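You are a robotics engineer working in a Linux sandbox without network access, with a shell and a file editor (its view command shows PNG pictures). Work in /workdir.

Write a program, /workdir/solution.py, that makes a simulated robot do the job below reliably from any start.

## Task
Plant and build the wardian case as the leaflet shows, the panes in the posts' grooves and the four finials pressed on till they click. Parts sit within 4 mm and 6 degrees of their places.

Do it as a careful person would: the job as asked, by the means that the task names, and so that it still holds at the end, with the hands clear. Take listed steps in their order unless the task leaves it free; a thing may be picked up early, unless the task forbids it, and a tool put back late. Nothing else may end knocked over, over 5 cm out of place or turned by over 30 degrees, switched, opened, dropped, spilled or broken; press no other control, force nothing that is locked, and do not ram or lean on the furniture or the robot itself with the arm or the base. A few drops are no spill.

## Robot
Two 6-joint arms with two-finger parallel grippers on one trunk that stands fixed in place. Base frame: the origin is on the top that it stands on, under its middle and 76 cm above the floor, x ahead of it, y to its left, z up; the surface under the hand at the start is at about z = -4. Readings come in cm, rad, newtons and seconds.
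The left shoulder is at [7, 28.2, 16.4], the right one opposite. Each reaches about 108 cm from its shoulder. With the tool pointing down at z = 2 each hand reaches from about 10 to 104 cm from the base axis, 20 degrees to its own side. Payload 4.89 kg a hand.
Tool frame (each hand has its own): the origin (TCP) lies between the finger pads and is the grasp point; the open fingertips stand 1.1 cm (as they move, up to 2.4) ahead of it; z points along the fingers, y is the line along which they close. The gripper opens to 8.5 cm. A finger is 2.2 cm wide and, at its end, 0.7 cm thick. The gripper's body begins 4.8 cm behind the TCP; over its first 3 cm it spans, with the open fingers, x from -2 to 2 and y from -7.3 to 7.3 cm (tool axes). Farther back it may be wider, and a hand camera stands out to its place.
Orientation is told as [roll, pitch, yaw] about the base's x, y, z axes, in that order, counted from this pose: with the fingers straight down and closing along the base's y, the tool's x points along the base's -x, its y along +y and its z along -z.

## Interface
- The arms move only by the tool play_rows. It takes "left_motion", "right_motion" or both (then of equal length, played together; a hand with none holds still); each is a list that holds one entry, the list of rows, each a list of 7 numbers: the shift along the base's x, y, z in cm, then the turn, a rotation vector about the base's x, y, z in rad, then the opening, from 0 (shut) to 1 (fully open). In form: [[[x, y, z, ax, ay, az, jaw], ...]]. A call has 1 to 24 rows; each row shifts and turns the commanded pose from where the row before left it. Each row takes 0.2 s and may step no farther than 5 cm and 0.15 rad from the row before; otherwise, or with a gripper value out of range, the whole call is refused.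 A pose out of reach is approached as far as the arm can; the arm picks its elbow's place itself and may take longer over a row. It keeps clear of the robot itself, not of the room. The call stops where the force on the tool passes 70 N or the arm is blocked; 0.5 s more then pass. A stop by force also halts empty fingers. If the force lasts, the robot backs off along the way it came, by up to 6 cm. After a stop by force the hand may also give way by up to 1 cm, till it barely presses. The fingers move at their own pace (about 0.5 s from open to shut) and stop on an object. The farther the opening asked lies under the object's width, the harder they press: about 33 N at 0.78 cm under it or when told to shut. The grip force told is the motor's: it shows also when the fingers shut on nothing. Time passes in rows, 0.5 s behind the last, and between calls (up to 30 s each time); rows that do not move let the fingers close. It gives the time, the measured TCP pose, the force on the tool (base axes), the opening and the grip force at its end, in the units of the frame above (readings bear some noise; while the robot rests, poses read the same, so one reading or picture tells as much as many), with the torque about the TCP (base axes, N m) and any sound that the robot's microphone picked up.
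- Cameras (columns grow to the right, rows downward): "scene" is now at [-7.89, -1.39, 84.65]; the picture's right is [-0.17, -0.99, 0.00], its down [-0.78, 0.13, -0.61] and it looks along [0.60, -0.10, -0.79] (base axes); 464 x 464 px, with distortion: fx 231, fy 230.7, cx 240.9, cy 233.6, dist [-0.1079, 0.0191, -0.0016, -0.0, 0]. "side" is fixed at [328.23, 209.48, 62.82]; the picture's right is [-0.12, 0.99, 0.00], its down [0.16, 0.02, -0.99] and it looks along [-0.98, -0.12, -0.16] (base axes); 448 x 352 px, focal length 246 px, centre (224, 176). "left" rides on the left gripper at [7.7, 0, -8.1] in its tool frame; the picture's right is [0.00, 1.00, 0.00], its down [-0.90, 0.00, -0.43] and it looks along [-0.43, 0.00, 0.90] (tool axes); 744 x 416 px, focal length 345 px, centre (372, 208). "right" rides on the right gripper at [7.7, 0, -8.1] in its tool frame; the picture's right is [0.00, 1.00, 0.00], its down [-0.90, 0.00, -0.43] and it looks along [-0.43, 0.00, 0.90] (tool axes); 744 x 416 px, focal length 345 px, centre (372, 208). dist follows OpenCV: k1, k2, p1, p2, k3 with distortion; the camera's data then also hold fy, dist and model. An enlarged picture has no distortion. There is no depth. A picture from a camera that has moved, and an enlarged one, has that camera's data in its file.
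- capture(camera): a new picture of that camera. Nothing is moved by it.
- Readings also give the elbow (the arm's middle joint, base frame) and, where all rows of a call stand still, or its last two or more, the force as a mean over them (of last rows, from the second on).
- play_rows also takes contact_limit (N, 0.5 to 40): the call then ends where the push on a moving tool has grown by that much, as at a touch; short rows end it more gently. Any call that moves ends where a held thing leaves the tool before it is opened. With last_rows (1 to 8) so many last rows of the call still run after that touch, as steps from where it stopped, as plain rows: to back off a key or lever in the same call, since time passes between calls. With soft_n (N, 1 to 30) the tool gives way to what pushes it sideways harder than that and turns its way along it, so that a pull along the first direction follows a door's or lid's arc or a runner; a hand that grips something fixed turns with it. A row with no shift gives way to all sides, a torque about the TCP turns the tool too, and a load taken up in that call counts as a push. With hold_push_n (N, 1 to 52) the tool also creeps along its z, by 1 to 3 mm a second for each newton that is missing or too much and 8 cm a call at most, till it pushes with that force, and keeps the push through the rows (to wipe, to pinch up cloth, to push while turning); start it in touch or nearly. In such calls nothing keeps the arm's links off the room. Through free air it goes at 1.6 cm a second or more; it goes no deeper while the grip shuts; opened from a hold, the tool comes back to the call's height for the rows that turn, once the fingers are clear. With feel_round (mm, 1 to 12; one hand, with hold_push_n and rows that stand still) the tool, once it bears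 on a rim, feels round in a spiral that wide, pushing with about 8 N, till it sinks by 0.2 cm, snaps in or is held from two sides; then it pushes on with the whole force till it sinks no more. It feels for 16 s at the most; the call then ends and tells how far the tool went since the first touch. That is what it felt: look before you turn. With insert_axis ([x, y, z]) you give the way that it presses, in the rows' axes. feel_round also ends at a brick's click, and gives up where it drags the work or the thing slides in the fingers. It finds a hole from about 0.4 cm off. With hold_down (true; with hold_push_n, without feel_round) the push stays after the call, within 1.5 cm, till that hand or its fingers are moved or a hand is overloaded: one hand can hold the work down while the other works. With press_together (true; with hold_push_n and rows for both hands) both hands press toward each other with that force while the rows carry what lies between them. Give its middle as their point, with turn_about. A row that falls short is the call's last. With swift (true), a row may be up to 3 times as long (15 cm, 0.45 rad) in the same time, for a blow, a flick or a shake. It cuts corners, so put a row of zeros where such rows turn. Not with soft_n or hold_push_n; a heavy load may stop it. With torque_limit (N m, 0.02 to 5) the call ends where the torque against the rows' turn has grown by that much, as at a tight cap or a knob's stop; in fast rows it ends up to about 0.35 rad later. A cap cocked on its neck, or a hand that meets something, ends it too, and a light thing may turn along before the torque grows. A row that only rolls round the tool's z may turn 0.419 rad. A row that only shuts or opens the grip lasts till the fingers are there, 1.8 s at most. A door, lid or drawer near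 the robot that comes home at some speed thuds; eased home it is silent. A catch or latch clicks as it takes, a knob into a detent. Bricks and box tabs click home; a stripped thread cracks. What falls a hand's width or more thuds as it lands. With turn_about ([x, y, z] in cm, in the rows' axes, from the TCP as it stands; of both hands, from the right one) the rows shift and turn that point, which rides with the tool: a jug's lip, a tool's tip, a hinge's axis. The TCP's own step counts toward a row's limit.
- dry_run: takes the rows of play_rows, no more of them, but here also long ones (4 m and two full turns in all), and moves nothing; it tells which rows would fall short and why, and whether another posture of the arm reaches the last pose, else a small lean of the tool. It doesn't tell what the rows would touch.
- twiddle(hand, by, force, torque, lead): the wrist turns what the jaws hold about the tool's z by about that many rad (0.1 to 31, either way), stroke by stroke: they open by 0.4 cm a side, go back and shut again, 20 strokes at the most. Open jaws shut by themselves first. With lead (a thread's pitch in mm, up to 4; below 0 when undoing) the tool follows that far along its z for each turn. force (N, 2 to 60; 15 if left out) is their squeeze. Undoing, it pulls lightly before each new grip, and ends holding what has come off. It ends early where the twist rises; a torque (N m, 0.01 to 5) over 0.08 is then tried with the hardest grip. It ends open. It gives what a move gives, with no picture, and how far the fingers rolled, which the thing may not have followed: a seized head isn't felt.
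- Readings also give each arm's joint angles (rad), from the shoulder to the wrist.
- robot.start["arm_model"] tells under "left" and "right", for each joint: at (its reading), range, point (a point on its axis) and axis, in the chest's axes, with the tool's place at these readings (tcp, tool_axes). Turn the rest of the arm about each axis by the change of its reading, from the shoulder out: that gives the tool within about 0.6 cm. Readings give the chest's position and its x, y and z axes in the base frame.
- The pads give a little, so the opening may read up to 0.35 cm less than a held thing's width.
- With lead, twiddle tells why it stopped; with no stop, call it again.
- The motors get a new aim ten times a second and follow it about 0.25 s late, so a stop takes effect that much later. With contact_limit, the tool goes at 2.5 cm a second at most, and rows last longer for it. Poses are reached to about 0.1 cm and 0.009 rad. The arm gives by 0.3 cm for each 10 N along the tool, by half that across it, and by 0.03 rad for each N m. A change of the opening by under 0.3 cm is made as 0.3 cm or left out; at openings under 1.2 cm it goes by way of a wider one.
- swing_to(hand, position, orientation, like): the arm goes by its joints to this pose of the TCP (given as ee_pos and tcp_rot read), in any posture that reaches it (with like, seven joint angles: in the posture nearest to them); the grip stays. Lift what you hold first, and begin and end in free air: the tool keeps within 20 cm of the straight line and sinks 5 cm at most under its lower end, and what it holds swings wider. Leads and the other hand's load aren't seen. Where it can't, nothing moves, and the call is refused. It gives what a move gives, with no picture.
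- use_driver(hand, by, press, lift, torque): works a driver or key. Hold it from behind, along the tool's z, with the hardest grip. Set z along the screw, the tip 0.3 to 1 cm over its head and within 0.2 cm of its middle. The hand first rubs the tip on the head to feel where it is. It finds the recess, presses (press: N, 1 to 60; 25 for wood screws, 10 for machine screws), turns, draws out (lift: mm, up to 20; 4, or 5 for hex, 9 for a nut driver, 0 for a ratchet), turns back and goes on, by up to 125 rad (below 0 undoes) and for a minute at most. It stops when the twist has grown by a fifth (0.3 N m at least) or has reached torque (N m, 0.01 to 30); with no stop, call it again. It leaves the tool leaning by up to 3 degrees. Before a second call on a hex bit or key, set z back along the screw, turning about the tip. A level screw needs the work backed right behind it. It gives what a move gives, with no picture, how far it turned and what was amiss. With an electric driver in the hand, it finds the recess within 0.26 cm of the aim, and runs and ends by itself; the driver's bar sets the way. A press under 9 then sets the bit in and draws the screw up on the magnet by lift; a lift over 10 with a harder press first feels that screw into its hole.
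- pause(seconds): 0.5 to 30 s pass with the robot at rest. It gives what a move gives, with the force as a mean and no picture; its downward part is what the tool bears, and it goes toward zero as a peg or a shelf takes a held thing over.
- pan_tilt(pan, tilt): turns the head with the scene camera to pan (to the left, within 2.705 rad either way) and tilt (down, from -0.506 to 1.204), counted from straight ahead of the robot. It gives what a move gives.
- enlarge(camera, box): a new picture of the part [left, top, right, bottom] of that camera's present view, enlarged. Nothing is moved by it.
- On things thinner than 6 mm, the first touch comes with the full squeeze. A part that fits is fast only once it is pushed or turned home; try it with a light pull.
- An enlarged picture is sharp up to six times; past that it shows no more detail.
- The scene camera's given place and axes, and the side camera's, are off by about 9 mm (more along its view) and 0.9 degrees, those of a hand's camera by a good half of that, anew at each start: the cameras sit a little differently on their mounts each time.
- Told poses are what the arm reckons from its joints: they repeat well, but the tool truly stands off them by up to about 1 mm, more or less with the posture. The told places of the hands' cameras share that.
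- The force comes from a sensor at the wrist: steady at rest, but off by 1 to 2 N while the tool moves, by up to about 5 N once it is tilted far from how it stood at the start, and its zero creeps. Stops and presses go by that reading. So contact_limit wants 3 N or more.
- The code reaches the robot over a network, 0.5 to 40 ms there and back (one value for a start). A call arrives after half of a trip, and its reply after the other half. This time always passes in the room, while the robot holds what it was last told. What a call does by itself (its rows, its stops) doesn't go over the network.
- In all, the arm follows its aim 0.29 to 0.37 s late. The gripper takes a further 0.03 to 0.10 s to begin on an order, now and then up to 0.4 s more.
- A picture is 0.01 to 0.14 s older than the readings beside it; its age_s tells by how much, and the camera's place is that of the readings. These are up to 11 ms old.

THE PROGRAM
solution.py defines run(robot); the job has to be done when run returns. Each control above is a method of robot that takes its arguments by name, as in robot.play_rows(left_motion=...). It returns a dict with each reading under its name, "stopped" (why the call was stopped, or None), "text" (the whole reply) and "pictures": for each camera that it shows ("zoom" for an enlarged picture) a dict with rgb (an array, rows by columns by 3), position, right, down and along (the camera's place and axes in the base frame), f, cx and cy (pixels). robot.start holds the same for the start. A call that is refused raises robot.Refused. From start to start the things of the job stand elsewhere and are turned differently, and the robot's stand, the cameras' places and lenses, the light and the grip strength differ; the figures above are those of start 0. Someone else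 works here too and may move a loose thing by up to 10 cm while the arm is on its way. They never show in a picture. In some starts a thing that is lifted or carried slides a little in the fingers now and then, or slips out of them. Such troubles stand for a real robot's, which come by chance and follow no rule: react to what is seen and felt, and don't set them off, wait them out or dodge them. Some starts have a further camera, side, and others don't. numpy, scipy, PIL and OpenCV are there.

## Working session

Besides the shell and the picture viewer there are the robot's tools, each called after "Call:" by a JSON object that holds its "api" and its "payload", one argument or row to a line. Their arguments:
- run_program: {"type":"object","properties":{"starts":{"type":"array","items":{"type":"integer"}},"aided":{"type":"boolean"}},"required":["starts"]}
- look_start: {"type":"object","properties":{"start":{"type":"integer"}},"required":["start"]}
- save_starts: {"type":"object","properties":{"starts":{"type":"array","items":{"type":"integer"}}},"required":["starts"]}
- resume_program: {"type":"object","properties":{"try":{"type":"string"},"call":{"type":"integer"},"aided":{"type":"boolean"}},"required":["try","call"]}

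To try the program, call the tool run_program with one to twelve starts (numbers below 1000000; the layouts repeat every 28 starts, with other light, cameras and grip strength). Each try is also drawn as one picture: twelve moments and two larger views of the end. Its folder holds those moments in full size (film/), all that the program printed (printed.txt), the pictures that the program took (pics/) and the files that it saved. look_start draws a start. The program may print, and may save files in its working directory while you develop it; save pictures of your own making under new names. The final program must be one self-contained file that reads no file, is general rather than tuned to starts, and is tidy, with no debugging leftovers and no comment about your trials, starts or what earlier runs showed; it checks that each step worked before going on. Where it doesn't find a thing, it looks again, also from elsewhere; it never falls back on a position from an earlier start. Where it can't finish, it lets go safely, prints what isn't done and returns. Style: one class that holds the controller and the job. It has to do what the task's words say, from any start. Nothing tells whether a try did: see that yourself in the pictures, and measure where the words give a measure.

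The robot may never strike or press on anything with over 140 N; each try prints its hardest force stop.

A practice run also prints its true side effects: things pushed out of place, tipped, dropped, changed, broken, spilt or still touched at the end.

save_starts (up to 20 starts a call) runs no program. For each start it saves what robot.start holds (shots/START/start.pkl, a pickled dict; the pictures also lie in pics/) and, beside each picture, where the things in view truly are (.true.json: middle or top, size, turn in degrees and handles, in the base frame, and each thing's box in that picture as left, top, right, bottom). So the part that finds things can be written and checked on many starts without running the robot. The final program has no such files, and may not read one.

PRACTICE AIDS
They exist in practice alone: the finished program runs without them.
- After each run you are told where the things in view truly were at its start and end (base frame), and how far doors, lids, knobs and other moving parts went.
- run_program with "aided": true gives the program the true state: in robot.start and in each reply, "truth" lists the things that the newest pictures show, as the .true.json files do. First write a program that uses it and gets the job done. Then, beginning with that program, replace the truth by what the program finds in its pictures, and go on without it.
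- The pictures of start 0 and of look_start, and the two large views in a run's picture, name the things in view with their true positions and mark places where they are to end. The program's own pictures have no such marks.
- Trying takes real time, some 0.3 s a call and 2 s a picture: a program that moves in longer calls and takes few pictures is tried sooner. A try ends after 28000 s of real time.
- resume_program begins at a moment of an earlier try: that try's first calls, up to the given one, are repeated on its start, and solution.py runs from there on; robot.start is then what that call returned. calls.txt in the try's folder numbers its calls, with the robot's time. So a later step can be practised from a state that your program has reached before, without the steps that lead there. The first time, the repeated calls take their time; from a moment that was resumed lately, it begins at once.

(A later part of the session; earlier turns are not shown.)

```bash
cd /workdir; cat src/c_ctl.py | tail -n +261
```

```text
        """The best of the goal poses, in any of the part's like turns, for a part held in this way."""
        shape, ways, best = part.shape, [], None
        for rank, goal in enumerate(goals):
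            for angle in around(shape.spins if spin and upright(goal) else 1):
                seat = goal @ pose(turn=Z * angle)
                tool = seat @ inv(grasp)
                backward = max(0.0, -tool[0, 2]) + max(0.0, tool[1, 2])
                ways.append((0.2 * rank + 0.05 * (1 + tool[0, 0]) + 0.3 * backward, seat, tool))
        for cost, seat, tool in sorted(ways, key=lambda way: way[0]):
            if best and self.ROOMY - cost <= best.worth:
                break
            if tool[2, 2] < 0 and tool[1, 2] < 0.6:
                drop = 0.3 if part.name == 'finial' and upright(seat) else 0.0      # it slides down its pin
                room = self.ease(raised(tool, drop), width + 1.3, boxes, lowest(shape, seat), shape.entry + 5)
                if room >= self.tight and (not best or room - cost > best.worth):
                    best = Record(seat=seat, worth=room - cost)
        return best

    def plan(self, part, goals=(), boxes=None):
        """The best grasp from which the part can be brought to one of the goals, if any; else None."""
        boxes = boxes or solids(self.obstacles(but=part))
        floor, best = lowest(part.shape, part.pose), Record(worth=-9)
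        ways = grasps(part, anyhow=not any(map(upright, goals)))
        for way in ways:
            way.cost += 0.25 * sum(norm((way.tool - T) * (4, 4, 4, 1)) < 1.2 for T in self.unlucky)
            way.cost += 0.3 * self.out_of_sight(part, raised(way.tool, self.HOVER), boxes)
        for way in sorted(ways, key=lambda way: way.cost):
            if self.ROOMY - way.cost <= best.worth + 0.1:
                break
            options = []
            for margin, cost in ((0.5, 0.5), (0.8, 0.3), (1.2, 0.12), (1.7, 0.0)):
                room = self.ease(way.tool, way.width + margin, boxes, floor, self.HOVER)
                if room < self.tight:
                    break
                options.append((room - cost - way.cost, way.width + margin))
            if options and max(options)[0] > best.worth:
                way.worth, way.opening = max(options)
                if goals:
                    put = self.plan_put(part, inv(way.tool) @ part.pose, way.width, goals, boxes)
                    way.worth = min(way.worth, put.worth + 0.3 - way.cost) if put else -9
                best = max(best, way, key=lambda option: option.worth)
        return best if best.worth > -9 else None

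    # ------------------------------------------------------------ moving

    def play(self, steps, side='left', **options):
        """Plays rows of shifts and turns; tells whether a touch ended them."""
        jaw = self.opening / 8.5 if side == 'left' else 1.0
        rows = [[*map(float, step), float(np.clip(jaw, 0, 1))] for step in steps]
        for first in range(0, len(rows), 24):
            try:
                self.reply = self.robot.play_rows(**{side + '_motion': [rows[first:first + 24]]}, **options)
            except self.robot.Refused as refusal:
                raise Trouble(str(refusal)) from refusal
            self.sounds += str(self.reply.get('heard', ''))
            stopped = self.reply['stopped']
            if self.held and self.reply['left_grip_width'] < 0.5 * self.held.shape.width and not self.opening:
                raise Trouble(f'the {self.held.name} slipped from the fingers')
            if stopped and 'as much as was asked' not in stopped:
                raise Trouble(stopped)
            if stopped:
                return True
        return False

    def set_jaws(self, opening):
        self.opening = opening
        self.play(np.zeros((2, 6)))
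        return self.reply['left_grip_width']

    def straight(self, goal, stride=2.0, **options):
        step = step_between(self.tool(), goal)
        count = max(1, math.ceil(norm(step[:3]) / stride), math.ceil(norm(step[3:]) / 0.1))
        return self.play([step / count] * count, **options)

    def settle(self, goal, point=(0, 0, 2.4)):
        """Corrects the pose until a point of the tool frame is where the goal has it."""
        for _ in range(3):
            if norm(moved(self.tool(), point) - moved(goal, point)) < 0.05:
                break
            self.straight(goal)

    def lower(self, depth, limit, slow=1.0):
        """Goes down until it touches, slowly over the first and the last stretch."""
        ends = min(depth / 2, slow)
        quick = math.ceil((depth - 2 * ends) / 0.35)
        drops = [ends / math.ceil(ends / 0.1)] * math.ceil(ends / 0.1)
        drops = drops + [(depth - 2 * ends) / max(quick, 1)] * quick + drops
        return self.play([(0, 0, -drop, 0, 0, 0) for drop in drops], contact_limit=limit)

    def joint_path(self, stations, side='left'):
        path = [stations[0]]
        for a, b in zip(stations, stations[1:]):
            way = step_between(self.forward(a, side)[0], self.forward(b, side)[0])
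            count = math.ceil(max(np.abs(b - a).max() / 0.1, norm(way[:3]) / 3))
            path += list(np.linspace(a, b, count + 1)[1:])
        return path, [self.forward(joints, side)[0] for joints in path]

    def follow(self, poses, side='left'):
        """Follows a path of the arm's model, and makes up on the way for its offset at the start."""
        offset = step_between(self.tool(side), poses[0]) / max(len(poses) - 1, 1)
        steps = []
        for a, b in zip(poses, poses[1:]):
            step = step_between(a, b) + offset
            count = math.ceil(max(norm(step[:3]) / 4.5, norm(step[3:]) / 0.14, 1))
            steps += [step / count] * count
        self.play(steps, side)

    def load(self, slid=0.0):
        """Points on the held part in the tool frame, also where it would be had it slid down."""
        points = moved(self.grasp, np.vstack([skin(b, 1.5) for b in self.held.shape.boxes]))
        return np.vstack([points, points - slid * self.tool()[2, :3]])

    def travel(self, goal, least=-0.2, slid=0.0):
        """Goes to a pose by the lowest way on which the arm and its load keep clear of everything."""
        start, last = self.tool(), self.inverse(goal)
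        if last is None:
            raise Trouble('a pose is out of reach')
        boxes, load = solids(self.obstacles()), self.load(slid) if self.held else None
        opening = max(self.reply['left_grip_width'], self.opening)
        there = self.room(goal, last, opening, boxes, load=load)
        if there < least:
            raise Trouble('a pose is too tight')
        needed, ways = min(2.3, there, self.room(start, self.joints(), opening, boxes, load=load)) - 0.3, []
        for lift, swing in ((0, 0), (3, 0), (6, 0), (10, 0), (15, 0), (10, 0.4), (20, 0), (20, 0.4), (27, 0)):
            level, stations = min(start[2, 3], goal[2, 3]) + lift, []
            for T, joints in ((start, self.joints()), (goal, last)):
                over = (self.inverse(pose((-back, 0, level - T[2, 3])) @ T) for back in (0, 4, 8, 14))
                stations.append(next((q for q in over if q is not None and T[2, 3] < level), joints))
            middle = max(stations, key=lambda q: q[0]) - swing * np.eye(6)[0]      # round the right arm
            path, poses = self.joint_path([self.joints(), stations[0], middle, stations[1], last])
            ways.append((min(self.room(T, q, opening, boxes, load=load) for q, T in zip(path, poses)), poses))
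            if ways[-1][0] >= needed:
                break
        room, poses = max(ways, key=lambda way: way[0])
        if room < min(needed, 0.3):
            raise Trouble('there is no free way')
        self.follow(poses)
        if norm(step_between(self.tool(), goal) * (1, 1, 1, 10, 10, 10)) > 1.5:
            raise Trouble('the arm fell short of its pose')

    def park_right_arm(self):
        """Folds the right arm low beside the board without drawing its elbow back."""
        now = self.arms['right'].at
        stations = [now, (now[0], 0.09, 2.1, 2.19, math.pi / 2, now[0]), (0, 0.09, 2.15, 2.24, math.pi / 2, 0),
                    (-0.03, 0.09, 2.3, 2.2, math.pi / 2, -1.4)]
        self.follow(self.joint_path(np.array(stations), 'right')[1], 'right')

    # ------------------------------------------------------------ looking

    @staticmethod
    def read_picture(picture):
        T = pose(picture['position'])
        T[:3, :3] = Rotation.from_matrix(np.c_[picture['right'], picture['down'], picture['along']]).as_matrix()
        return Record(rgb=picture['rgb'], pose=T, f=picture['f'],
                      centre=np.array([picture['cx'], picture['cy']]) - 0.5)

    def snap(self, camera, points, most=6.0):
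        """A picture, enlarged as far as it still holds the points."""
        lens = self.lenses[camera]
        mount = self.tool() @ lens.pose if camera == 'left' else lens.pose
        pixels = project(Record(pose=mount @ self.mount_error[camera], f=lens.f, centre=lens.centre), points)
        size = np.array(lens.rgb.shape[1::-1])
        low, high = np.clip(pixels.min(0), 0, size), np.clip(pixels.max(0), 0, size)
        half = size / 2 / np.clip((size / (high - low + 1)).min(), 1, most)
        middle = np.clip((low + high) / 2, half, size - half)
        reply = self.robot.enlarge(camera=camera, box=[int(round(v)) for v in (*(middle - half), *(middle + half))])
        self.sounds += str(reply.get('heard', ''))
        view = self.read_picture(reply['pictures']['zoom'])
        view.camera, view.told = camera, view.pose
        view.pose = view.told @ self.mount_error[camera]
        develop(view, self.board_colour[camera])
        view.balls = self.arm_balls(self.tool(), self.joints())
        view.hand = [(self.tool(), b) for b in hand_shape(round(self.reply['left_grip_width'], 1)).boxes]
        return view

    def aim(self, point, eye, angle=0.0):
        """Points the hand camera at a point from the offset eye, the picture's right toward the angle."""
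        camera = pose_along(np.add(point, eye), -np.array(eye) / norm(eye), heading(angle))
        self.travel(camera @ inv(self.lenses['left'].pose), least=2.0)

    def match(self, views, part, guesses, reach, slack, frame=None):
        others = self.obstacles(but=part, opaque=True)
        return fit(views, [solids(others + view.hand) for view in views], part.shape, guesses, reach, slack, frame)

    def views_of(self, shape, poses, margin, cameras=('left', 'scene')):
        points = np.vstack([moved(T, shape.corners) for T in poses])
        points = np.vstack([points + margin * way for way in (X, -X, Y, -Y)])
        return [self.snap(camera, points, 4.0 if camera == 'left' else 6.0) for camera in cameras]

    def find_kit(self):
        """Finds the plinth in the scene camera, or else from above, and confirms it from near by."""
        plinth = Record(shape=KINDS['plinth'])
        bench = corners(box((25, 100), 35, (-2, -2)))
        for camera, y in (('scene', 0), ('left', 0), ('left', 20), ('left', -15)):
            if camera == 'left':
                self.aim((60, y, -2), (0, 8, 50))
            for self.kit in spot_plinth(self.snap(camera, bench)):
                if self.inverse(raised(self.kit @ pose(turn=Y * math.pi), 15)) is None:
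                    continue
                self.aim(self.kit[:3, 3], (0, 6, 30))
                view = self.views_of(plinth.shape, [self.kit], 4, ['left'])[0]
                found = fit([view], [solids(view.hand)], plinth.shape,
                            [pose(shift) @ self.kit for shift in itertools.product((-2, 0, 2), (-2, 0, 2), (0,))],
                            (1.2, 1.2, 1, 0, 0, 0.12), (3, 3, 2, 0.01, 0.01, 0.2))
                if found.support > self.SEEN:
                    self.kit = levelled(found.pose)
                    self.parts = [new_part(name, self.kit @ pose(p)) for name in STORES for p in STORES[name]]
                    return
        raise Trouble('the plinth was not found')

    def calibrate(self):
        """Solves for the plinth's pose and both cameras' mounts from many views of the plinth's rims."""
        shape, lines = KINDS['plinth'], []

        def watch(camera, spread):
            view = self.views_of(shape, [self.kit], 2 + spread, [camera])[0]
            sight = self.kit[:3, 3] - view.pose[:3, 3]
            axes = pose_along(self.kit[:3, 3], sight / norm(sight), X)
            shifts = itertools.product((0, -1, 1), (0, -1, 1), (0, -2, 2)) if spread else [(0, 0, 0)]
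            guesses = [pose(spread * axes[:3, :3] @ shift) @ self.kit for shift in shifts]
            found = fit([view], [solids(view.hand)], shape, guesses, (1.4, 1.4, 1.5 + spread / 2, 0, 0, 0.04),
                        (3, 3, 5, 0.01, 0.01, 0.03), axes)
            lines.extend(found.lines if found.support > 0.7 else [])
            return found.support > 0.7

        def residuals(v):
            for line in lines:
                error = v[4:10] if line.view.camera == 'left' else v[10:]
                line.view.pose = line.view.told @ pose(error[:3], error[3:])
            miss = misses(lines, pose(v[:3], Z * v[3])[None])[0] * np.hstack([k.worth for k in lines])
            return np.r_[miss / 0.02, v[4:] / np.repeat((0.4, 0.008, 0.4, 0.008), 3)]

        for along, eye, angle in ((0, (0, 11, 24), 0), (-11, (0, 0, 27), 0), (11, (0, 0, 27), 0),
                                  (0, (11, 3, 24), -1.3), (0, (0, 0, 27), 1.57), (0, (-19, 0, 19), 1.57),
                                  (0, (-11, 0, 24), 1.57), (0, (-2, -11, 24), 3.0)):
            self.aim(self.kit[:3, 3] + along * X, eye, angle)
            watch('left', 0)
        for aside in ((-10, 22, 0), (-20, 30, 0), (5, 32, 0)):
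            self.aim(self.kit[:3, 3] + aside, (-15, 0, 32), 1.57)
            if watch('scene', 2.5):
                break
        if len(lines) < 6 or lines[-1].view.camera != 'scene':
            raise Trouble('the cameras could not be calibrated')
        first = np.r_[self.kit[:3, 3], math.atan2(self.kit[1, 0], self.kit[0, 0]), np.zeros(12)]
        v = least_squares(residuals, first, loss='soft_l1', x_scale='jac').x
        self.kit = pose(v[:3], Z * v[3])
        self.mount_error = {'left': pose(v[4:7], v[7:10]), 'scene': pose(v[10:13], v[13:])}
        wood = moved(self.kit, skin(box((-16, 12), (-9, 9), (BOARD, BOARD)), 1.0))
        wood = wood[np.abs((wood - self.kit[:3, 3]) @ self.kit[:3, 0]) > 9.5]
        for camera in self.lenses:
            seen = np.vstack([sample(k.view.chroma, project(k.view, wood)[None])[0]
                              for k in lines if k.view.camera == camera])
            self.board_colour[camera][:2] = np.median(seen[seen[:, 2] >= np.median(seen[:, 2]), :2], 0)

    def levels(self, place):
        """The heights of the tops on which a thing near this place may rest."""
        x, y, _ = moved(inv(self.kit), place)
        found = []
        for top in TOPS[::-1]:
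            inside = min(x - top[0, 0], top[1, 0] - x, y - top[0, 1], top[1, 1] - y)
            if inside > -2.0:
                found.append(self.kit[2, 3] + top[1, 2])
            if inside > 2.0:
                break
        return found

    def resting_poses(self, shape, view, pixel, height):
        """The ways in which a part may stand or lie whose point at that height shows at this pixel."""
        poses = []
        for level in self.levels(on_level(view, pixel, self.kit[2, 3] + BOARD + 1)):
            if shape.spins != 4:
                foot = on_level(view, pixel, level + height) - height * Z
                poses += [pose(foot, Z * a) for a in around(1 if shape.spins == 24 else 12, math.pi)]
            if shape.radius:
                place = on_level(view, pixel, level + shape.radius) - shape.radius * Z
                poses += [lying(shape, place, a) for a in around(10)]
        return poses

    def lacking(self, name):
        return len(dict(STEPS)[name]) - sum(p.name == name for p in self.parts)

    def survey(self):
        """Looks over the board from above for the parts not yet seated; from elsewhere if some lack."""
        views, earlier = [], [p for p in self.parts if not p.seated and p.name not in STORES]
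        for shift in ((0, 0, 0), (13, -7, 0), (-7, 6, 0)):
            for x, y, eye in ((-29, 5, (0, 0, 36)), (-29, -14, (0, 12, 34)), (-3, -14, (0, 12, 34)),
                              (24, -10, (-14, 14, 30)), (24, 5, (-14, 14, 30)), (-3, 5, (0, 0, 36))):
                point = moved(self.kit, np.add((x, y, BOARD), shift))
                try:
                    self.aim(point - 4 * Y, eye)
                except Trouble:
                    continue
                views.append(self.snap('left', point + corners(box(20, 13, 0))))
            self.parts = [p for p in self.parts if p.seated]
            self.find_parts(views, earlier)
            if not any(self.lacking(name) for name, _ in STEPS):
                return

    def find_parts(self, views, earlier):
        """Looks for parts in the racks, in the open seats, where they were last seen, and then by colour."""
        def candidate(name, guesses, reach, slack=(3, 3, 0.1, 0.01, 0.01, 0.5)):
            part = new_part(name, guesses[0])
            middle = moved(guesses[0], part.shape.middle)
            off_centre = [np.abs(project(v, middle) / v.rgb.shape[1::-1] - 0.5).max() for v in views]
            near = [views[i] for i in np.argsort(off_centre)[:3] if off_centre[i] < 0.5]
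            found = self.match(near, part, guesses, reach, slack)
            part.pose, part.support = found.pose, found.support
            return part

        def accept(candidates, least=self.SEEN):
            for part in sorted(candidates, key=lambda p: -p.support):
                middle = moved(part.pose, part.shape.middle)[None]
                if part.support > least and self.lacking(part.name) and (
                        gaps(middle, solids(self.obstacles())).min() > 0.1):
                    self.parts.append(part)

        for name, places in STORES.items():
            if self.lacking(name):
                reach, slack = (0.7, 0.7, 0, 0, 0, 0), (0.5, 0.5, 0.1, 0.05, 0.05, 0.02)
                if name == 'frame':      # it lies loose on its battens
                    reach, slack = (2.5, 2.5, 0, 0, 0, 0.2), (3, 3, 0.1, 0.02, 0.02, 0.3)
                accept([candidate(name, [self.kit @ pose(p)], reach, slack) for p in places])
        name = self.step()
        if name and self.lacking(name):
            accept([candidate(name, [seat], (0.3, 0.3, 0.6, 0, 0, 0), (0.3, 0.3, 0.5, 0.05, 0.05, 0.02))
                    for seat in self.open_seats(name)])
        accept([candidate(p.name, [p.pose], (0.5, 0.5, 0, 0, 0, 0.1)) for p in earlier
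                if min(abs(lowest(p.shape, p.pose) - z) for z in self.levels(p.pose[:3, 3])) < 0.3], 0.6)
        for name, colour, height, spread in SIGNS:
            shape, tried, candidates = KINDS[name], [], []
            for view in views if self.lacking(name) else ():
                explained = [moved(p.pose, corners(b + np.array([[-0.3], [0.3]])))
                             for p in self.parts for b in p.shape.boxes]
                for pixel in blobs(view, colour, explained, 0.6 * (view.f / 36) ** 2):
                    guesses = self.resting_poses(shape, view, pixel, height)
                    place = on_level(view, pixel, self.kit[2, 3] + BOARD + 1)
                    if guesses and all(norm(place - other) > 1.0 for other in tried):
                        tried.append(place)
                        turn = 0.35 if shape.radius else 0.14
                        candidates.append(candidate(name, guesses, (spread, spread, 0, 0, 0, turn)))
            accept(candidates)

    def locate(self, part):
        """Measures a resting part from near by; tells by how much it is off from where it was thought."""
        shape, guesses = part.shape, [part.pose]
        middle = moved(part.pose, shape.middle)
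        if not upright(part.pose):
            guesses = [pose(middle, Z * angle) @ pose(-middle) @ part.pose for angle in around(10)]
        if shape.spins == 24 and not part.seated:
            floor = lowest(shape, part.pose)
            guesses += [raised(T, z - floor) for z in self.levels(middle) if abs(z - floor) > 0.6 for T in guesses]
        reach, slack = (1.2, 1.2, 0, 0, 0, 0.35 if shape.radius else 0.15), (2, 2, 0.05, 0.003, 0.003, 0.3)
        if upright(part.pose) and shape.spins == 24:
            reach = (1.2, 1.2, 0, 0, 0, 0)
        elif upright(part.pose) and part.name == 'post':
            reach, slack = (0.3, 0.3, 0, 0.1, 0.1, 0), (0.2, 0.2, 0.05, 0.05, 0.05, 0.03)
        elif 'pane' in part.name:
            reach, slack = (0, 0.3, 0, 0.05, 0, 0.02), (0.03, 0.2, 0.03, 0.02, 0.003, 0.02)
        views = self.views_of(shape, [part.pose], 2.0, ['left'])
        found = self.match(views, part, guesses, reach, slack, levelled(part.pose) if len(guesses) == 1 else None)
        if found.support < self.SEEN:
            if self.out_of_sight(part, self.tool(), solids(self.obstacles(but=part))):
                return 0.0
            found = self.match(views, part, [part.pose], (0.5, 0.5, 0.3, 0.2, 0.2, 0.1),      # it may lean
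                               (0.5, 0.5, 0.3, 0.15, 0.15, 0.1))
            if found.support < self.SEEN + self.BETTER:
                raise Trouble(f'the {part.name} is not where it was')
        before, part.pose = part.pose, found.pose
        if upright(part.pose):      # the fingers will set it straight about the place where they grip
            grip = 0.65 * shape.corners[:, 2].max() * Z
            part.pose = levelled(part.pose @ pose(grip)) @ pose(-grip)
        return norm(moved(part.pose, shape.corners) - moved(before, shape.corners), axis=1).max()

    def verify(self, part, guesses, reach, slack, frame):
        """The part's pose: the first guess, unless another pose fits new pictures clearly better."""
        views = self.views_of(part.shape, guesses[:3], 1.0)
        still = self.match(views, part, guesses[:1], np.zeros(6), (0.04, 0.04, 0.04, 0.005, 0.005, 0.008))
        free = self.match(views, part, guesses, reach, slack, frame)
        if max(still.support, free.support) < self.SEEN - 0.15:
            raise Trouble(f'the {part.name} does not show where it should be')
        needed = still.support + (0 if part.name in ('frame', 'finial', 'roof') else self.BETTER)
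        return free.pose if free.support > needed else guesses[0]

    def measure_held(self):
        """Measures how the part lies in the fingers, in which it may have slid down or turned."""
        part, tool = self.held, self.tool()
        expected = tool @ self.grasp
        closing = tool[:3, 1]
        pads = pose_along(moved(tool, 1.5 * Z), Z, np.cross(closing, Z))
        across, twist = (0.005, 0.001) if part.name == 'post' or 'pane' in part.name else (0.05, 0.08)
        sag, pivot = 0.08 if part.name == 'frame' else across / 5, 0.28 if part.name == 'finial' else 0.15
        part.pose = self.verify(part, [raised(expected, -slid) for slid in (0, 1, 2, 3, 4)],
                                (0.3, across, 0.6, sag, pivot, twist), (0.2, across, 1, sag, pivot / 2, twist), pads)
        self.grasp = inv(tool) @ part.pose
```

```bash
cd /workdir; cat src/d_job.py
```

```text
    # ------------------------------------------------------------ handling

    def take(self, part, goals):
        """Grips a part in a way that suits the goals, looking again on the way to it."""
        for _ in range(4):
            plan = self.plan(part, goals)
            if not plan:
                raise Trouble(f'there is no room to take the {part.name}')
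            grasp, self.opening, self.taken_at = inv(plan.tool) @ part.pose, plan.opening, plan.tool
            self.travel(raised(plan.tool, self.HOVER))
            if self.locate(part) > 0.7:
                continue
            tool = part.pose @ inv(grasp)
            self.straight(raised(tool, self.HOVER - 0.5))
            touched = self.straight(raised(tool, 1.0), 0.5, contact_limit=4)
            if not touched:
                self.settle(raised(tool, 1.0))
                touched = self.lower(1.0, 4) and self.tool()[2, 3] > tool[2, 3] + 0.3
            if touched or self.locate(part) > 0.5:
                self.straight(raised(self.tool(), self.HOVER))
                continue
            if not 0.85 * part.shape.width - 0.1 < self.set_jaws(0.0) < 1.15 * plan.width + 0.1:
                self.set_jaws(plan.opening)
                raise Trouble(f'the fingers missed the {part.name}')
            self.held, self.grasp, self.taken_at, self.home = part, inv(tool) @ part.pose, tool, part.pose
            return
        raise Trouble(f'the {part.name} could not be reached')

    def release(self):
        part, self.held = self.held, None
        self.set_jaws(self.reply['left_grip_width'] + 1.3)
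        self.straight(raised(self.tool(), 1.0), 0.5)
        self.straight(raised(self.tool(), self.HOVER - 1.0))
        return part

    def pick_up(self, part, goals):
        """Takes and lifts a part; one from the table's rim is carried in over the board as it rises."""
        self.take(part, goals)
        tool, place, boxes = self.tool(), moved(inv(self.kit), part.pose[:3, 3]), solids(self.obstacles())
        inward = self.kit[:3, :3] @ np.clip(np.clip(place, (-35, -18, -9), (35, 6, 9)) - place, -5, 5)
        self.straight(raised(tool, 2.0), 0.5)
        for share in (1.0, 0.5, 0.0):
            way = [pose(k * share * inward) @ raised(tool, 2.0 + k * (self.HOVER - 2.0)) for k in (0.3, 0.6, 1.0)]
            if not share or all(self.inverse(T) is not None and self.room(
                    T, self.inverse(T), part.shape.width, boxes, load=self.load()) > 0.6 for T in way):
                break
        self.straight(way[-1], 0.7)

    def show_held(self, seat):
        """Holds the part well over its seat, turned so that the scene camera sees much of it."""
        shape, lens, ways = self.held.shape, self.lenses['scene'], []
        others, boxes, load = self.obstacles(opaque=True), solids(self.obstacles()), self.load(self.SLIDE)
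        for angle, height in itertools.product((0, 0.7, -0.7, 1.4, -1.4), np.arange(shape.entry + 4, 23, 2.0)):
            T = raised(pose(seat[:3, 3], Z * angle) @ pose(-seat[:3, 3]) @ seat, height)
            tool = T @ inv(self.grasp)
            joints = self.inverse(tool)
            room = -1 if joints is None else self.room(tool, joints, shape.width, boxes, load=load)
            if room > 0.3:
                view = Record(**vars(lens), balls=self.arm_balls(tool, joints))
                hand = [(tool, b) for b in hand_shape(round(shape.width, 1)).boxes]
                shown = 5 + len(outline(view, shape, T, solids(others + hand), 0.2).points)
                face_on = 0.4 + abs(tool[:3, 1] @ lens.pose[:3, 2])
                handy = 1 - 0.05 * np.abs(joints - self.joints()).max() - 0.02 * height
                ways.append((shown * face_on * handy * ramp(room, 0.3, 1.5), tool))
        if not ways:
            raise Trouble(f'there is no room over the seat of the {self.held.name}')
        self.travel(max(ways, key=lambda way: way[0])[1], slid=self.SLIDE)

    def feel_in(self, seat):
        """Lowers the held part until it touches; where it catches at the seat's mouth, tries round about."""
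        entry, limit = self.held.shape.entry, 3 if 'pane' in self.held.name else 5
        mouth, tool = min(1.2, entry - 0.4), raised(seat, entry + 0.5) @ inv(self.grasp)
        self.travel(raised(tool, 3.0))
        if self.straight(tool, 0.3, contact_limit=4):
            return True
        for aside in SPIRAL:
            self.settle(pose(aside) @ tool, self.grasp[:3, 3])
            if not self.lower(0.5 + mouth, limit):
                return self.lower(entry - mouth + 0.4, 6)
            sunk = tool[2, 3] - self.tool()[2, 3]
            if not 0.15 < sunk < 0.5 + 0.7 * mouth:
                break
            self.straight(raised(self.tool(), sunk), 0.3)
        return True

    def put(self, goals):
        """Lowers the held part into one of the goals, feels it seat, lets go, and looks how it sits."""
        part, boxes = self.held, solids(self.obstacles())

        def choose_seat():
            with self.allowing(-0.3):
                plan = self.plan_put(part, self.grasp, part.shape.width, goals, boxes)
            if not plan:
                raise Trouble(f'there is no room to set the {part.name} down')
            return plan.seat

        for _ in range(5):
            seat = choose_seat()
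            self.show_held(seat)
            self.measure_held()
            if not self.plan_put(part, self.grasp, part.shape.width, [seat], boxes, spin=False):
                seat = choose_seat()
            touched = self.feel_in(seat)
            if 'pane' not in part.name and not (touched and abs(off_seat(self.tool() @ self.grasp, seat)[1]) < 0.25):
                self.measure_held()
            beside, over, _ = off_seat(self.tool() @ self.grasp, seat)
            if beside < 0.45 and over < max(0.35, 0.45 * part.shape.entry):
                self.release().pose = seat
                if 'pane' in part.name:      # from the grasp it shows only edge on
                    self.aim(moved(seat, part.shape.middle), (-11, 11, 22), 0.8)
                part.pose = self.verify(part, [seat], (0.4, 0.4, 0.5, 0.08, 0.08, 0.03),
                                        (0.1, 0.1, 0.2, 0.02, 0.02, 0.02), seat)
                return
            self.straight(raised(self.tool(), part.shape.entry + 3.5 - over), 0.7)
        raise Trouble(f'the {part.name} does not go into its seat')

    def lay_down(self, goals):
        """Lays the held part on its side at one of the goals."""
        plan = self.plan_put(self.held, self.grasp, self.reply['left_grip_width'], goals, solids(self.obstacles()))
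        if not plan:
            raise Trouble(f'there is no room to lay the {self.held.name} down')
        self.travel(raised(plan.seat @ inv(self.grasp), self.HOVER), slid=self.SLIDE)
        self.lower(self.HOVER + 0.4, 4)
        self.release().pose = plan.seat

    def free_places(self, part, standing):
        """Poses for the part on the open end of the board, the roomiest places first."""
        boxes = solids(self.obstacles(but=part)[len(TOPS) - 1:])
        grid = moved(self.kit, np.array(list(itertools.product(range(-34, -13, 2), range(-16, 7, 2), [BOARD]))))
        worth = np.minimum(gaps(grid + Z, boxes).min(0), 8) - 0.04 * norm(grid - part.pose[:3, 3], axis=1)
        places = []
        for place in grid[np.argsort(-worth)]:
            if all(norm(place - other) > 5 for other in places):
                places.append(place)
        if standing:
            return [pose(place) for place in places[:3]]
        return [lying(part.shape, place, a) for place in places[:2] for a in around(8)]

    def set_aside(self, part):
        """Moves a part to an open place from which it can be brought to its seat; tells whether it did."""
        seats = self.open_seats(part.name)
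        for standing in (True, False):
            if (upright(part.pose) or part.name in POTS) if standing else not upright(part.pose):
                goals = (T for T in self.free_places(part, standing) if self.plan(new_part(part.name, T), seats))
                goals = list(itertools.islice(goals, 3))
                if goals and self.plan(part, goals):
                    self.pick_up(part, goals)
                    (self.put if standing else self.lay_down)(goals)
                    return True
        return False

    def clear_way_to(self, part):
        """Sets aside the part itself, or else a loose neighbour that hems it in; tells whether it did."""
        def gap(other):
            return norm(other.pose[:3, 3] - part.pose[:3, 3])

        near = [p for p in self.parts if gap(p) < 11 and not p.seated and (p is part or not p.moved_aside)
                and (p.name not in STORES or not upright(p.pose))]
        for tight, other in itertools.product((self.TIGHT, -0.05, -0.2), sorted(near, key=gap)):
            with self.allowing(tight):
                if self.set_aside(other):
                    other.moved_aside = True
                    return True
        return False

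    # ------------------------------------------------------------ the job

    def open_seats(self, name):
        """The seats for parts of this kind that are still empty."""
        seats = [self.kit @ T for T in dict(STEPS)[name]]
        frames = [p.pose for p in self.parts if p.name == 'frame' and p.seated]
        if frames and name in ('finial', 'roof'):      # these go where the frame has come to sit
            seats = [raised(levelled(frames[0]), self.kit[2, 3] - frames[0][2, 3]) @ T for T in dict(STEPS)[name]]
        return [T for T in seats if not any(p.seated and p.name == name and norm(p.pose[:3, 3] - T[:3, 3]) < 2
                                            for p in self.parts)]

    def step(self):
        """The first kind of part that is not yet all in place."""
        return next((name for name, _ in STEPS if self.open_seats(name)), None)

    def make_room(self):
        """Moves away a finial that the built case would shut in; tells whether it did."""
        staying = [p for p in self.parts if p.name in ('finial', 'roof') and not p.seated]
        case = (self.kit, box(7.6, 5.6, (0, 9.3)))
        for part in [p for p in staying if p.name == 'finial']:
            boxes = solids(self.obstacles([p for p in staying if p is not part]) + [case])
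            later = self.plan(part, boxes=boxes)
            if not (later and later.worth > -0.3) and self.clear_way_to(part):
                return True
        return False

    def sight_pins(self, seats):
        """The finials' seats, each moved to where its post's pin is seen from above."""
        self.aim(self.kit[:3, 3] + (0, -3, 10), (0, 5, 22))
        found = []
        for seat in seats:
            pin = new_part('pin', raised(seat, -0.1))
            views, boxes = self.views_of(pin.shape, [pin.pose], 2.0, ['left']), self.obstacles(opaque=True)
            others = solids([(T, b) for T, b in boxes if norm(moved(T, b.mean(0)) - seat[:3, 3]) > 5] + views[0].hand)
            seen = fit(views, [others], pin.shape, [pin.pose], (0.3, 0.3, 0, 0, 0, 0), (0.3, 0.3, *[0.002] * 4))
            found.append(raised(seen.pose, 0.1) if seen.support > self.SEEN else seat)
        return found

    def click_home(self, part):
        """Presses with the shut fingers on the tip of a finial that sits on its pin, until it clicks."""
        over = pose(part.pose[:3, 3] + (0, 0.2, 3.3 + fingertip(0)), Y * math.pi)
        self.opening = 0.0
        self.travel(raised(over, 3.0))
        self.settle(raised(over, 3.0))
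        self.straight(over, 0.5, contact_limit=4)
        for force in (22, 30, 38):
            if 'snap' not in self.sounds:
                self.play([(0, 0, -0.12, 0, 0, 0)] * 24, contact_limit=force)
        self.straight(raised(self.tool(), self.HOVER), 1.0)
        if 'snap' not in self.sounds:
            raise Trouble('a finial did not click')
        self.sounds = ''

    def seat_one(self, name):
        """Brings one part of this kind a stage nearer to being fixed in its seat, if one is left."""
        seats = self.open_seats(name)
        if not seats:
            return False
        loose = sorted((p for p in self.parts if p.name == name and not p.seated), key=lambda p: p.pose[0, 3])
        if not loose:
            raise Trouble(f'no {name} was found')
        for part in loose:
            if any(in_seat(part, seat) for seat in seats):
                if name == 'finial':
                    self.click_home(part)
                part.seated = True
                return True
        for part in loose:
            if self.plan(part, seats):
                seats = self.sight_pins(seats) if name == 'finial' else seats
                self.pick_up(part, seats)
                self.put(seats)
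                return True
        if not any(self.clear_way_to(part) for part in loose):
            raise Trouble(f'there is no room to take the {name}')
        return True

    def back_off(self):
        """Sets whatever is still held down where it came from, and rises clear."""
        if self.held and self.reply['left_grip_width'] > 0.5 * self.held.shape.width:
            for tool in (self.home @ inv(self.grasp), self.taken_at):
                with contextlib.suppress(Trouble):
                    self.travel(raised(tool, self.HOVER), slid=self.SLIDE)
                    break
            self.lower(25, 4, 0.1)
        self.held = None
        self.set_jaws(self.reply['left_grip_width'] + 1.3)
        self.straight(raised(self.tool(), self.HOVER))

    def persist(self, action):
        """Repeats an action while it finds work; after a trouble the board is looked over anew."""
        troubles = 0
        for _ in range(40):
            try:
                if not action():
                    return
            except Trouble as trouble:
                troubles += 1
                if troubles > 6:
                    raise
                print('looking again:', trouble)
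                self.back_off()
                self.unlucky += [] if self.taken_at is None else [self.taken_at]
                self.survey()
        raise Trouble('the work makes no headway')

    def build(self):
        self.park_right_arm()
        self.find_kit()
        self.calibrate()
        self.survey()
        for name, _ in STEPS:
            if name in (POTS[0], 'post', 'long pane'):
                self.persist(self.make_room)
            self.persist(functools.partial(self.seat_one, name))

    def run(self):
        try:
            self.build()
        except (Trouble, self.robot.Refused) as trouble:
            undone = ', '.join(name for name, _ in STEPS if self.open_seats(name))
            print(f'stopped: {trouble}; not done: {undone}')
            with contextlib.suppress(Trouble, self.robot.Refused):
                self.back_off()


def run(robot):
    CaseBuilder(robot).run()
```

```bash
cd /workdir; cat src/hooks.py src/x_drop.py src/build.sh; cat dev/off.py dev/sim.py dev/ed.py; ls; ls runs 2>/dev/null | tail -30
```

```text
# ======== dev hooks
import pickle as _pk, time as _tm, traceback as _tb
np.set_printoptions(precision=2,suppress=True,linewidth=200)
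_LF=open('log.txt','w'); _S=Record(me=None,views=[],fits=[],states=[],truth=[],depth=0,t0=_tm.process_time())
def L(*a): print('%6.1f'%(_S.me.reply['time_s'] if _S.me else 0),' '*_S.depth+' '.join(map(str,a)),file=_LF,flush=True)
_S.off=np.zeros(3)
def _dump(): _pk.dump(dict(views=_S.views,fits=_S.fits,states=_S.states,kit=_S.me.kit,off=_S.off),open('log.pkl','wb'))
class _Robot:
    def __init__(s,r): s._r=r; s.start=r.start; s.Refused=r.Refused; s.n=0
    def __getattr__(s,k):
        def f(**a):
            r=getattr(s._r,k)(**a); s.n+=1
            if 'truth' in r and k=='enlarge': _S.truth=r['truth']
            if k=='play_rows':
                x={q:v for q,v in r.items() if not q.startswith(('time_s','left_','right_','chest','head ','stopped','text','pictures','truth','left joints','right joints','stops so far'))}
                if x or r['stopped']: L('EV',s.n,str(r['stopped'])[:75],x,r['left_ee_pos'],'F',r['left_ft_force'],'w',r['left_grip_width'])
            return r
        return f
_snap=CaseBuilder.snap
def snap(self,*a,**k):
    v=_snap(self,*a,**k); v.id=len(_S.views); v.truth=_S.truth
    _S.views.append(dict({q:getattr(v,q) for q in('pose','told','f','centre','camera','balls','hand','truth')},ref=self.board_colour[v.camera].copy(),call=self.robot.n)); return v
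CaseBuilder.snap=snap
_fit=fit
def _caller():
    n=[f.name for f in _tb.extract_stack() if f.name not in('g','fit','match','_caller')]
    return n[-1] if n[-1]!='verify' else ('look' if n[-2]=='put' else 'lift' if n[-3]=='pick_up' else 'held')
_NM={'red pot':'nerve','green pot':'fern','yellow pot':'pep','long pane':'long glass','short pane':'short glass'}
_H={'post':5.85,'long pane':4.2,'short pane':4.2,'frame':0.4,'roof':3.2,'finial':1.35,'red pot':3.0,'green pot':3.4,'yellow pot':3.1,'plinth':-1.2,'pin':0}
def fit(views,blockers,shape,guesses,reach,slack,frame=None):
    t=_tm.process_time(); r=_fit(views,blockers,shape,guesses,reach,slack,frame); name=[k for k,v in KINDS.items() if v is shape][0]
    c=moved(r.pose,Z*_H[name]); T=[t for v in views for t in v.truth if _NM.get(name,name) in t['name']]; e=''
    if T: T=min(T,key=lambda t:norm(c-t['centre'])); e='err %s tyaw %s tilt %s'%(c-T['centre']-_S.off,T['yaw'],T['tilt'])
    _S.fits.append(dict(name=name,views=[v.id for v in views],blockers=[vars(b) for b in blockers],guesses=guesses,reach=reach,slack=slack,frame=frame,pose=r.pose,support=r.support,truth=T,caller=_caller()))
    ax=r.pose[:3,0 if upright(r.pose) else 2]
    if _S.fits[-1]['caller'] not in('candidate','watch','calibrate') : L('fit#%d'%(len(_S.fits)-1),_S.fits[-1]['caller'][:4]+('' if np.any(reach) else '0'),name,'sup %.2f'%r.support,[len(k.points) for k in r.lines],c,'yaw %.1f tilt %.1f'%(math.degrees(math.atan2(ax[1],ax[0])),math.degrees(math.acos(min(1,r.pose[2,2])))),e,'%.1fs'%(_tm.process_time()-t))
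    return r
def _wrap(n):
    f=getattr(CaseBuilder,n)
    def g(self,*a,**k):
        L(n,'call',self.robot.n,*[getattr(x,'name',x) for x in a if isinstance(x,(str,Record)) and (isinstance(x,str) or hasattr(x,'name'))]); _S.depth+=1
        try: r=f(self,*a,**k)
        except Trouble as e:
            if not hasattr(e,'seen'):
                L('TROUBLE',n,e); e.seen=1; _S.states.append(dict(kit=self.kit,parts=[(p.name,p.pose,p.seated,p is self.held) for p in self.parts],grasp=self.grasp,opening=self.opening,reply={k:v for k,v in self.reply.items() if k.startswith(('left_','right_'))}))
            raise
        finally: _S.depth-=1
        if n=='calibrate':
            tp=[t for v in _S.views for t in v['truth'] if 'plinth' in t['name']]; tp2=[t for v in _S.views for t in v['truth'] if 'top frame' in t['name']]
            if tp: _S.off=self.kit[:3,3]-tp[0]['centre']-1.2*Z
            elif tp2: _S.off=self.kit[:3,3]-tp2[0]['centre']-(0,15.8,.8)
        if n=='calibrate': L('kit',self.kit[:3,3],'yaw %.2f'%math.degrees(self.kit[1,0]),{k:(v[:3,3],np.degrees(cv2.Rodrigues(v[:3,:3])[0].ravel())) for k,v in self.mount_error.items()},self.board_colour)
        if n=='survey': L('parts',[(p.name,moved(p.pose,p.shape.middle).round(1).tolist()) for p in self.parts if not p.seated and p.name not in STORES],'lacking',{n:self.lacking(n) for n,_ in STEPS if self.lacking(n)})
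        if n=='take': L(' tool',self.tool()[:3,3],'z',self.tool()[:3,2],'x',self.tool()[:3,0],'w',self.reply['left_grip_width'],self.reply['left_grip_force'])
        if n=='survey': _dump()
        return r
    setattr(CaseBuilder,n,g)
for _n in ('find_kit','calibrate','survey','take','put','set_aside','seat_one','click_home','back_off','make_room','sight_pins','feel_in'): _wrap(_n)
def run(robot):
    me=_S.me=CaseBuilder(_Robot(robot))
    try: me.run()
    finally: _dump(); L('cpu',_tm.process_time()-_S.t0)
_pick=CaseBuilder.pick_up
def pick_up(self,part,goals):
    _pick(self,part,goals)
    if not hasattr(self,'todo'):
        self.rng=np.random.default_rng(int(abs(self.robot.start['pictures']['scene']['rgb'].astype(int).sum()))%100000)
        self.todo={'green pot':1,'post':int(self.rng.integers(1,5)),'frame':1,'roof':1}
        if self.rng.random()<0.4: self.todo['short pane' if self.rng.random()<0.5 else 'long pane']=2
    if part.name in self.todo:
        self.todo[part.name]-=1
        if self.todo[part.name]==0:
            if part.name=='post' and self.rng.random()<0.5: self.straight(pose((-self.rng.uniform(0,3),-self.rng.uniform(0,3),0))@self.tool())
            L('FORCED DROP',part.name); self.held=None; self.set_jaws(self.reply['left_grip_width']+0.4); self.robot.pause(seconds=1.0)
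            raise Trouble('forced drop')
CaseBuilder.pick_up=pick_up
#!/bin/bash
cd /workdir/src; cat a_geom.py b_vis.py c_ctl.py d_job.py > ../dev/main.py
if [ "$1" = final ]; then cp ../dev/main.py ../solution.py; else cat ../dev/main.py hooks.py $1 > ../solution.py; fi
python3 -m py_compile ../solution.py
import sys,glob,pickle,cv2,numpy as np
sys.path.insert(0,'/workdir/dev')
import main
from main import *
np.set_printoptions(precision=2,suppress=True,linewidth=200)
class Run:
    def __init__(s,name):
        s.dir='/workdir/runs/'+name; s.log=pickle.load(open(s.dir+'/log.pkl','rb'))
        s.files=sorted(glob.glob(s.dir+'/pics/*_zoom.png'),key=lambda f:int(f.split('/')[-1].split('_')[0])); s.cache={}; s.fits=s.log['fits']; s.kit=s.log['kit']
    def view(s,i):
        if i not in s.cache:
            v=Record(**s.log['views'][i]); v.id=i; v.rgb=cv2.imread(s.files[i])[...,::-1].copy(); v.maps={}
            develop(v,v.ref); s.cache[i]=v
        return s.cache[i]
    def refit(s,i,**k):
        f=dict(s.fits[i]); f.update(k)
        return fit([s.view(j) for j in f['views']],[Record(**b) for b in f['blockers']],KINDS[f['name']],f['guesses'],f['reach'],f['slack'],f['frame'])
def crop(v,shape,T,line=None,size=420,plain=False,colour=None,margin=0.8):
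    p=project(v,moved(T,shape.corners)); sc=v.f/norm(moved(T,shape.middle)-v.pose[:3,3])
    c=(p.min(0)+p.max(0))/2; h=(p.max(0)-p.min(0)).max()/2+margin*sc; k=size/(2*h)
    M=np.array([[k,0,size/2-k*c[0]],[0,k,size/2-k*c[1]]])
    src=v.rgb[...,::-1] if not colour else np.uint8(255*likeness(v,colour))[...,None].repeat(3,2)
    im=cv2.warpAffine(np.ascontiguousarray(src),M,(size,size),flags=cv2.INTER_CUBIC)
    if line is not None and not plain:
        q=project(v,moved(T,line.points))
        miss=np.abs(((q-line.edges)*line.normals).sum(1))/line.scale
        for a,e,w,m in zip(q,line.edges,line.worth,miss):
            cv2.circle(im,tuple(np.int32((a*k+M[:,2])*8)),9,(0,255,0) if w>0.5 and m<0.09 else (0,0,255),-1,cv2.LINE_AA,3)
    cv2.putText(im,'v%d %s %.0fpx/cm'%(v.id,v.camera,sc),(3,14),0,0.45,(0,255,255),1)
    return im
def montage(ims,cols,out='/tmp/a.png'):
    h=max(i.shape[0] for i in ims); w=max(i.shape[1] for i in ims); rows=-(-len(ims)//cols); M=np.zeros((rows*h,cols*w,3),np.uint8)
    for k,i in enumerate(ims): M[k//cols*h:k//cols*h+i.shape[0],k%cols*w:k%cols*w+i.shape[1]]=i
    cv2.imwrite(out,M)
def overlay(R,i,size=400,logged=False,mode=''):
    f=R.fits[i]; shape=KINDS[f['name']]; r=R.refit(i) if not logged else None; T=f['pose'] if logged else r.pose; ims=[]
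    for j,b in zip(f['views'],f['blockers']):
        v=R.view(j); k=outline(v,shape,T,Record(**b),0.12); k=find_edges(k,T,0.12) if len(k.points) else None
        im=crop(v,shape,T,k,size); cv2.putText(im,'#%d %s %.2f'%(i,f['name'],f['support'] if logged else r.support),(3,30),0,0.45,(0,255,255),1); ims.append(im)
        if 'p' in mode: ims.append(crop(v,shape,T,None,size))
        if 'c' in mode: ims.append(crop(v,shape,T,k,size,colour=(shape.pieces or shape.marks)[0][1]))
    return ims
if __name__=='__main__':
    # off.py RUN cols size mode fitids...   (vN = whole view; mode l logged, p plain too, c colour map too)
    R=Run(sys.argv[1]); cols,size,mode=int(sys.argv[2]),int(sys.argv[3]),sys.argv[4]; ims=[]
    for a in sys.argv[5:]:
        if a[0]=='v':
            im=R.view(int(a[1:])).rgb[...,::-1].copy(); im=cv2.resize(im,None,fx=size/im.shape[1],fy=size/im.shape[1],interpolation=cv2.INTER_AREA); cv2.putText(im,a,(3,14),0,0.5,(0,255,255),1); ims.append(im)
        else: ims+=overlay(R,int(a),size,'l' in mode,mode)
    montage(ims,cols)
from off import *
class FakeRobot:
    class Refused(Exception): pass
    def __init__(s,S): s.start=pickle.load(open(f'/workdir/shots/{S}/start.pkl','rb'))
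def builder(S=3,kit=None):
    b=CaseBuilder(FakeRobot(S)); b.reply=dict(b.reply)
    T=b.forward(np.array((-0.03,0.09,2.3,2.2,math.pi/2,-1.4)),'right')[0]
    b.reply['right_ee_pos']=T[:3,3]; b.reply['right_tcp_rot']=Rotation.from_matrix(T[:3,:3]*(-1,1,-1)).as_euler('xyz')
    b.kit=pose((62.5,3.2,-0.4)) if kit is None else kit
    b.parts=[new_part(n,b.kit@pose(p)) for n in STORES for p in STORES[n]]
    return b
def restore(run,k=0):
    R=Run(run); st=R.log['states'][k]; b=builder(int(run.split('start')[1])%28,st['kit']); b.parts=[]
    b.reply.update(st['reply']); b.grasp=st['grasp']; b.opening=st['opening']
    for n,T,s,h in st['parts']:
        p=new_part(n,T); p.seated=s; b.parts.append(p)
        if h: b.held=p
    return b
def why(b,part,boxes,n=99):
    """the room for each way, and which box limits it"""
    floor=lowest(part.shape,part.pose)
    for w in grasps(part,True)[:n]:
        j=b.inverse(w.tool)
        if j is None: print('  cost %.2f'%w.cost,w.tool[:3,2],'unreachable'); continue
        balls=hand_shape(round(w.width+.5,1)).balls; B=np.vstack([np.c_[moved(w.tool,balls[:,:3]),balls[:,3]],b.arm_balls(w.tool,j)])
        g=gaps(B[:,:3],boxes)-B[:,3]; tops=boxes.middle[:,2]+(np.abs(boxes.axes[:,2])*boxes.half).sum(1); g[(tops<floor+.25)&(g.min(1)>-.05)]=9
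        i,k=np.unravel_index(g.argmin(),g.shape)
        print('  cost %.2f w %.1f'%(w.cost,w.width),w.tool[:3,2],'room %.2f'%g.min(),'box',boxes.middle[i],boxes.half[i],'ball',balls[k] if k<len(balls) else 'arm')
class Ed:
    def __init__(s,f): s.f='/workdir/src/'+f; s.s=open(s.f).read()
    def __enter__(s): return s
    def __exit__(s,t,*a):
        if t is None: open(s.f,'w').write(s.s)
    def rep(s,a,b):
        assert s.s.count(a)==1,(s.s.count(a),a); s.s=s.s.replace(a,b)
    def cut(s,a,b,new):
        i=s.s.index(a); j=s.s.index(b,i) if b else len(s.s); s.s=s.s[:i]+new+s.s[j:]
__pycache__
dev
pics
runs
shots
solution.py
src
start0
tab.py
024_start21
024_start22
024_start23
024_start24
024_start25
024_start27
025_start112
025_start114
025_start115
025_start116
025_start117
025_start118
025_start120
025_start121
025_start123
025_start124
025_start132
025_start138
026_start141
026_start143
026_start145
026_start147
026_start149
026_start151
026_start153
026_start157
026_start159
026_start160
026_start162
026_start167
```

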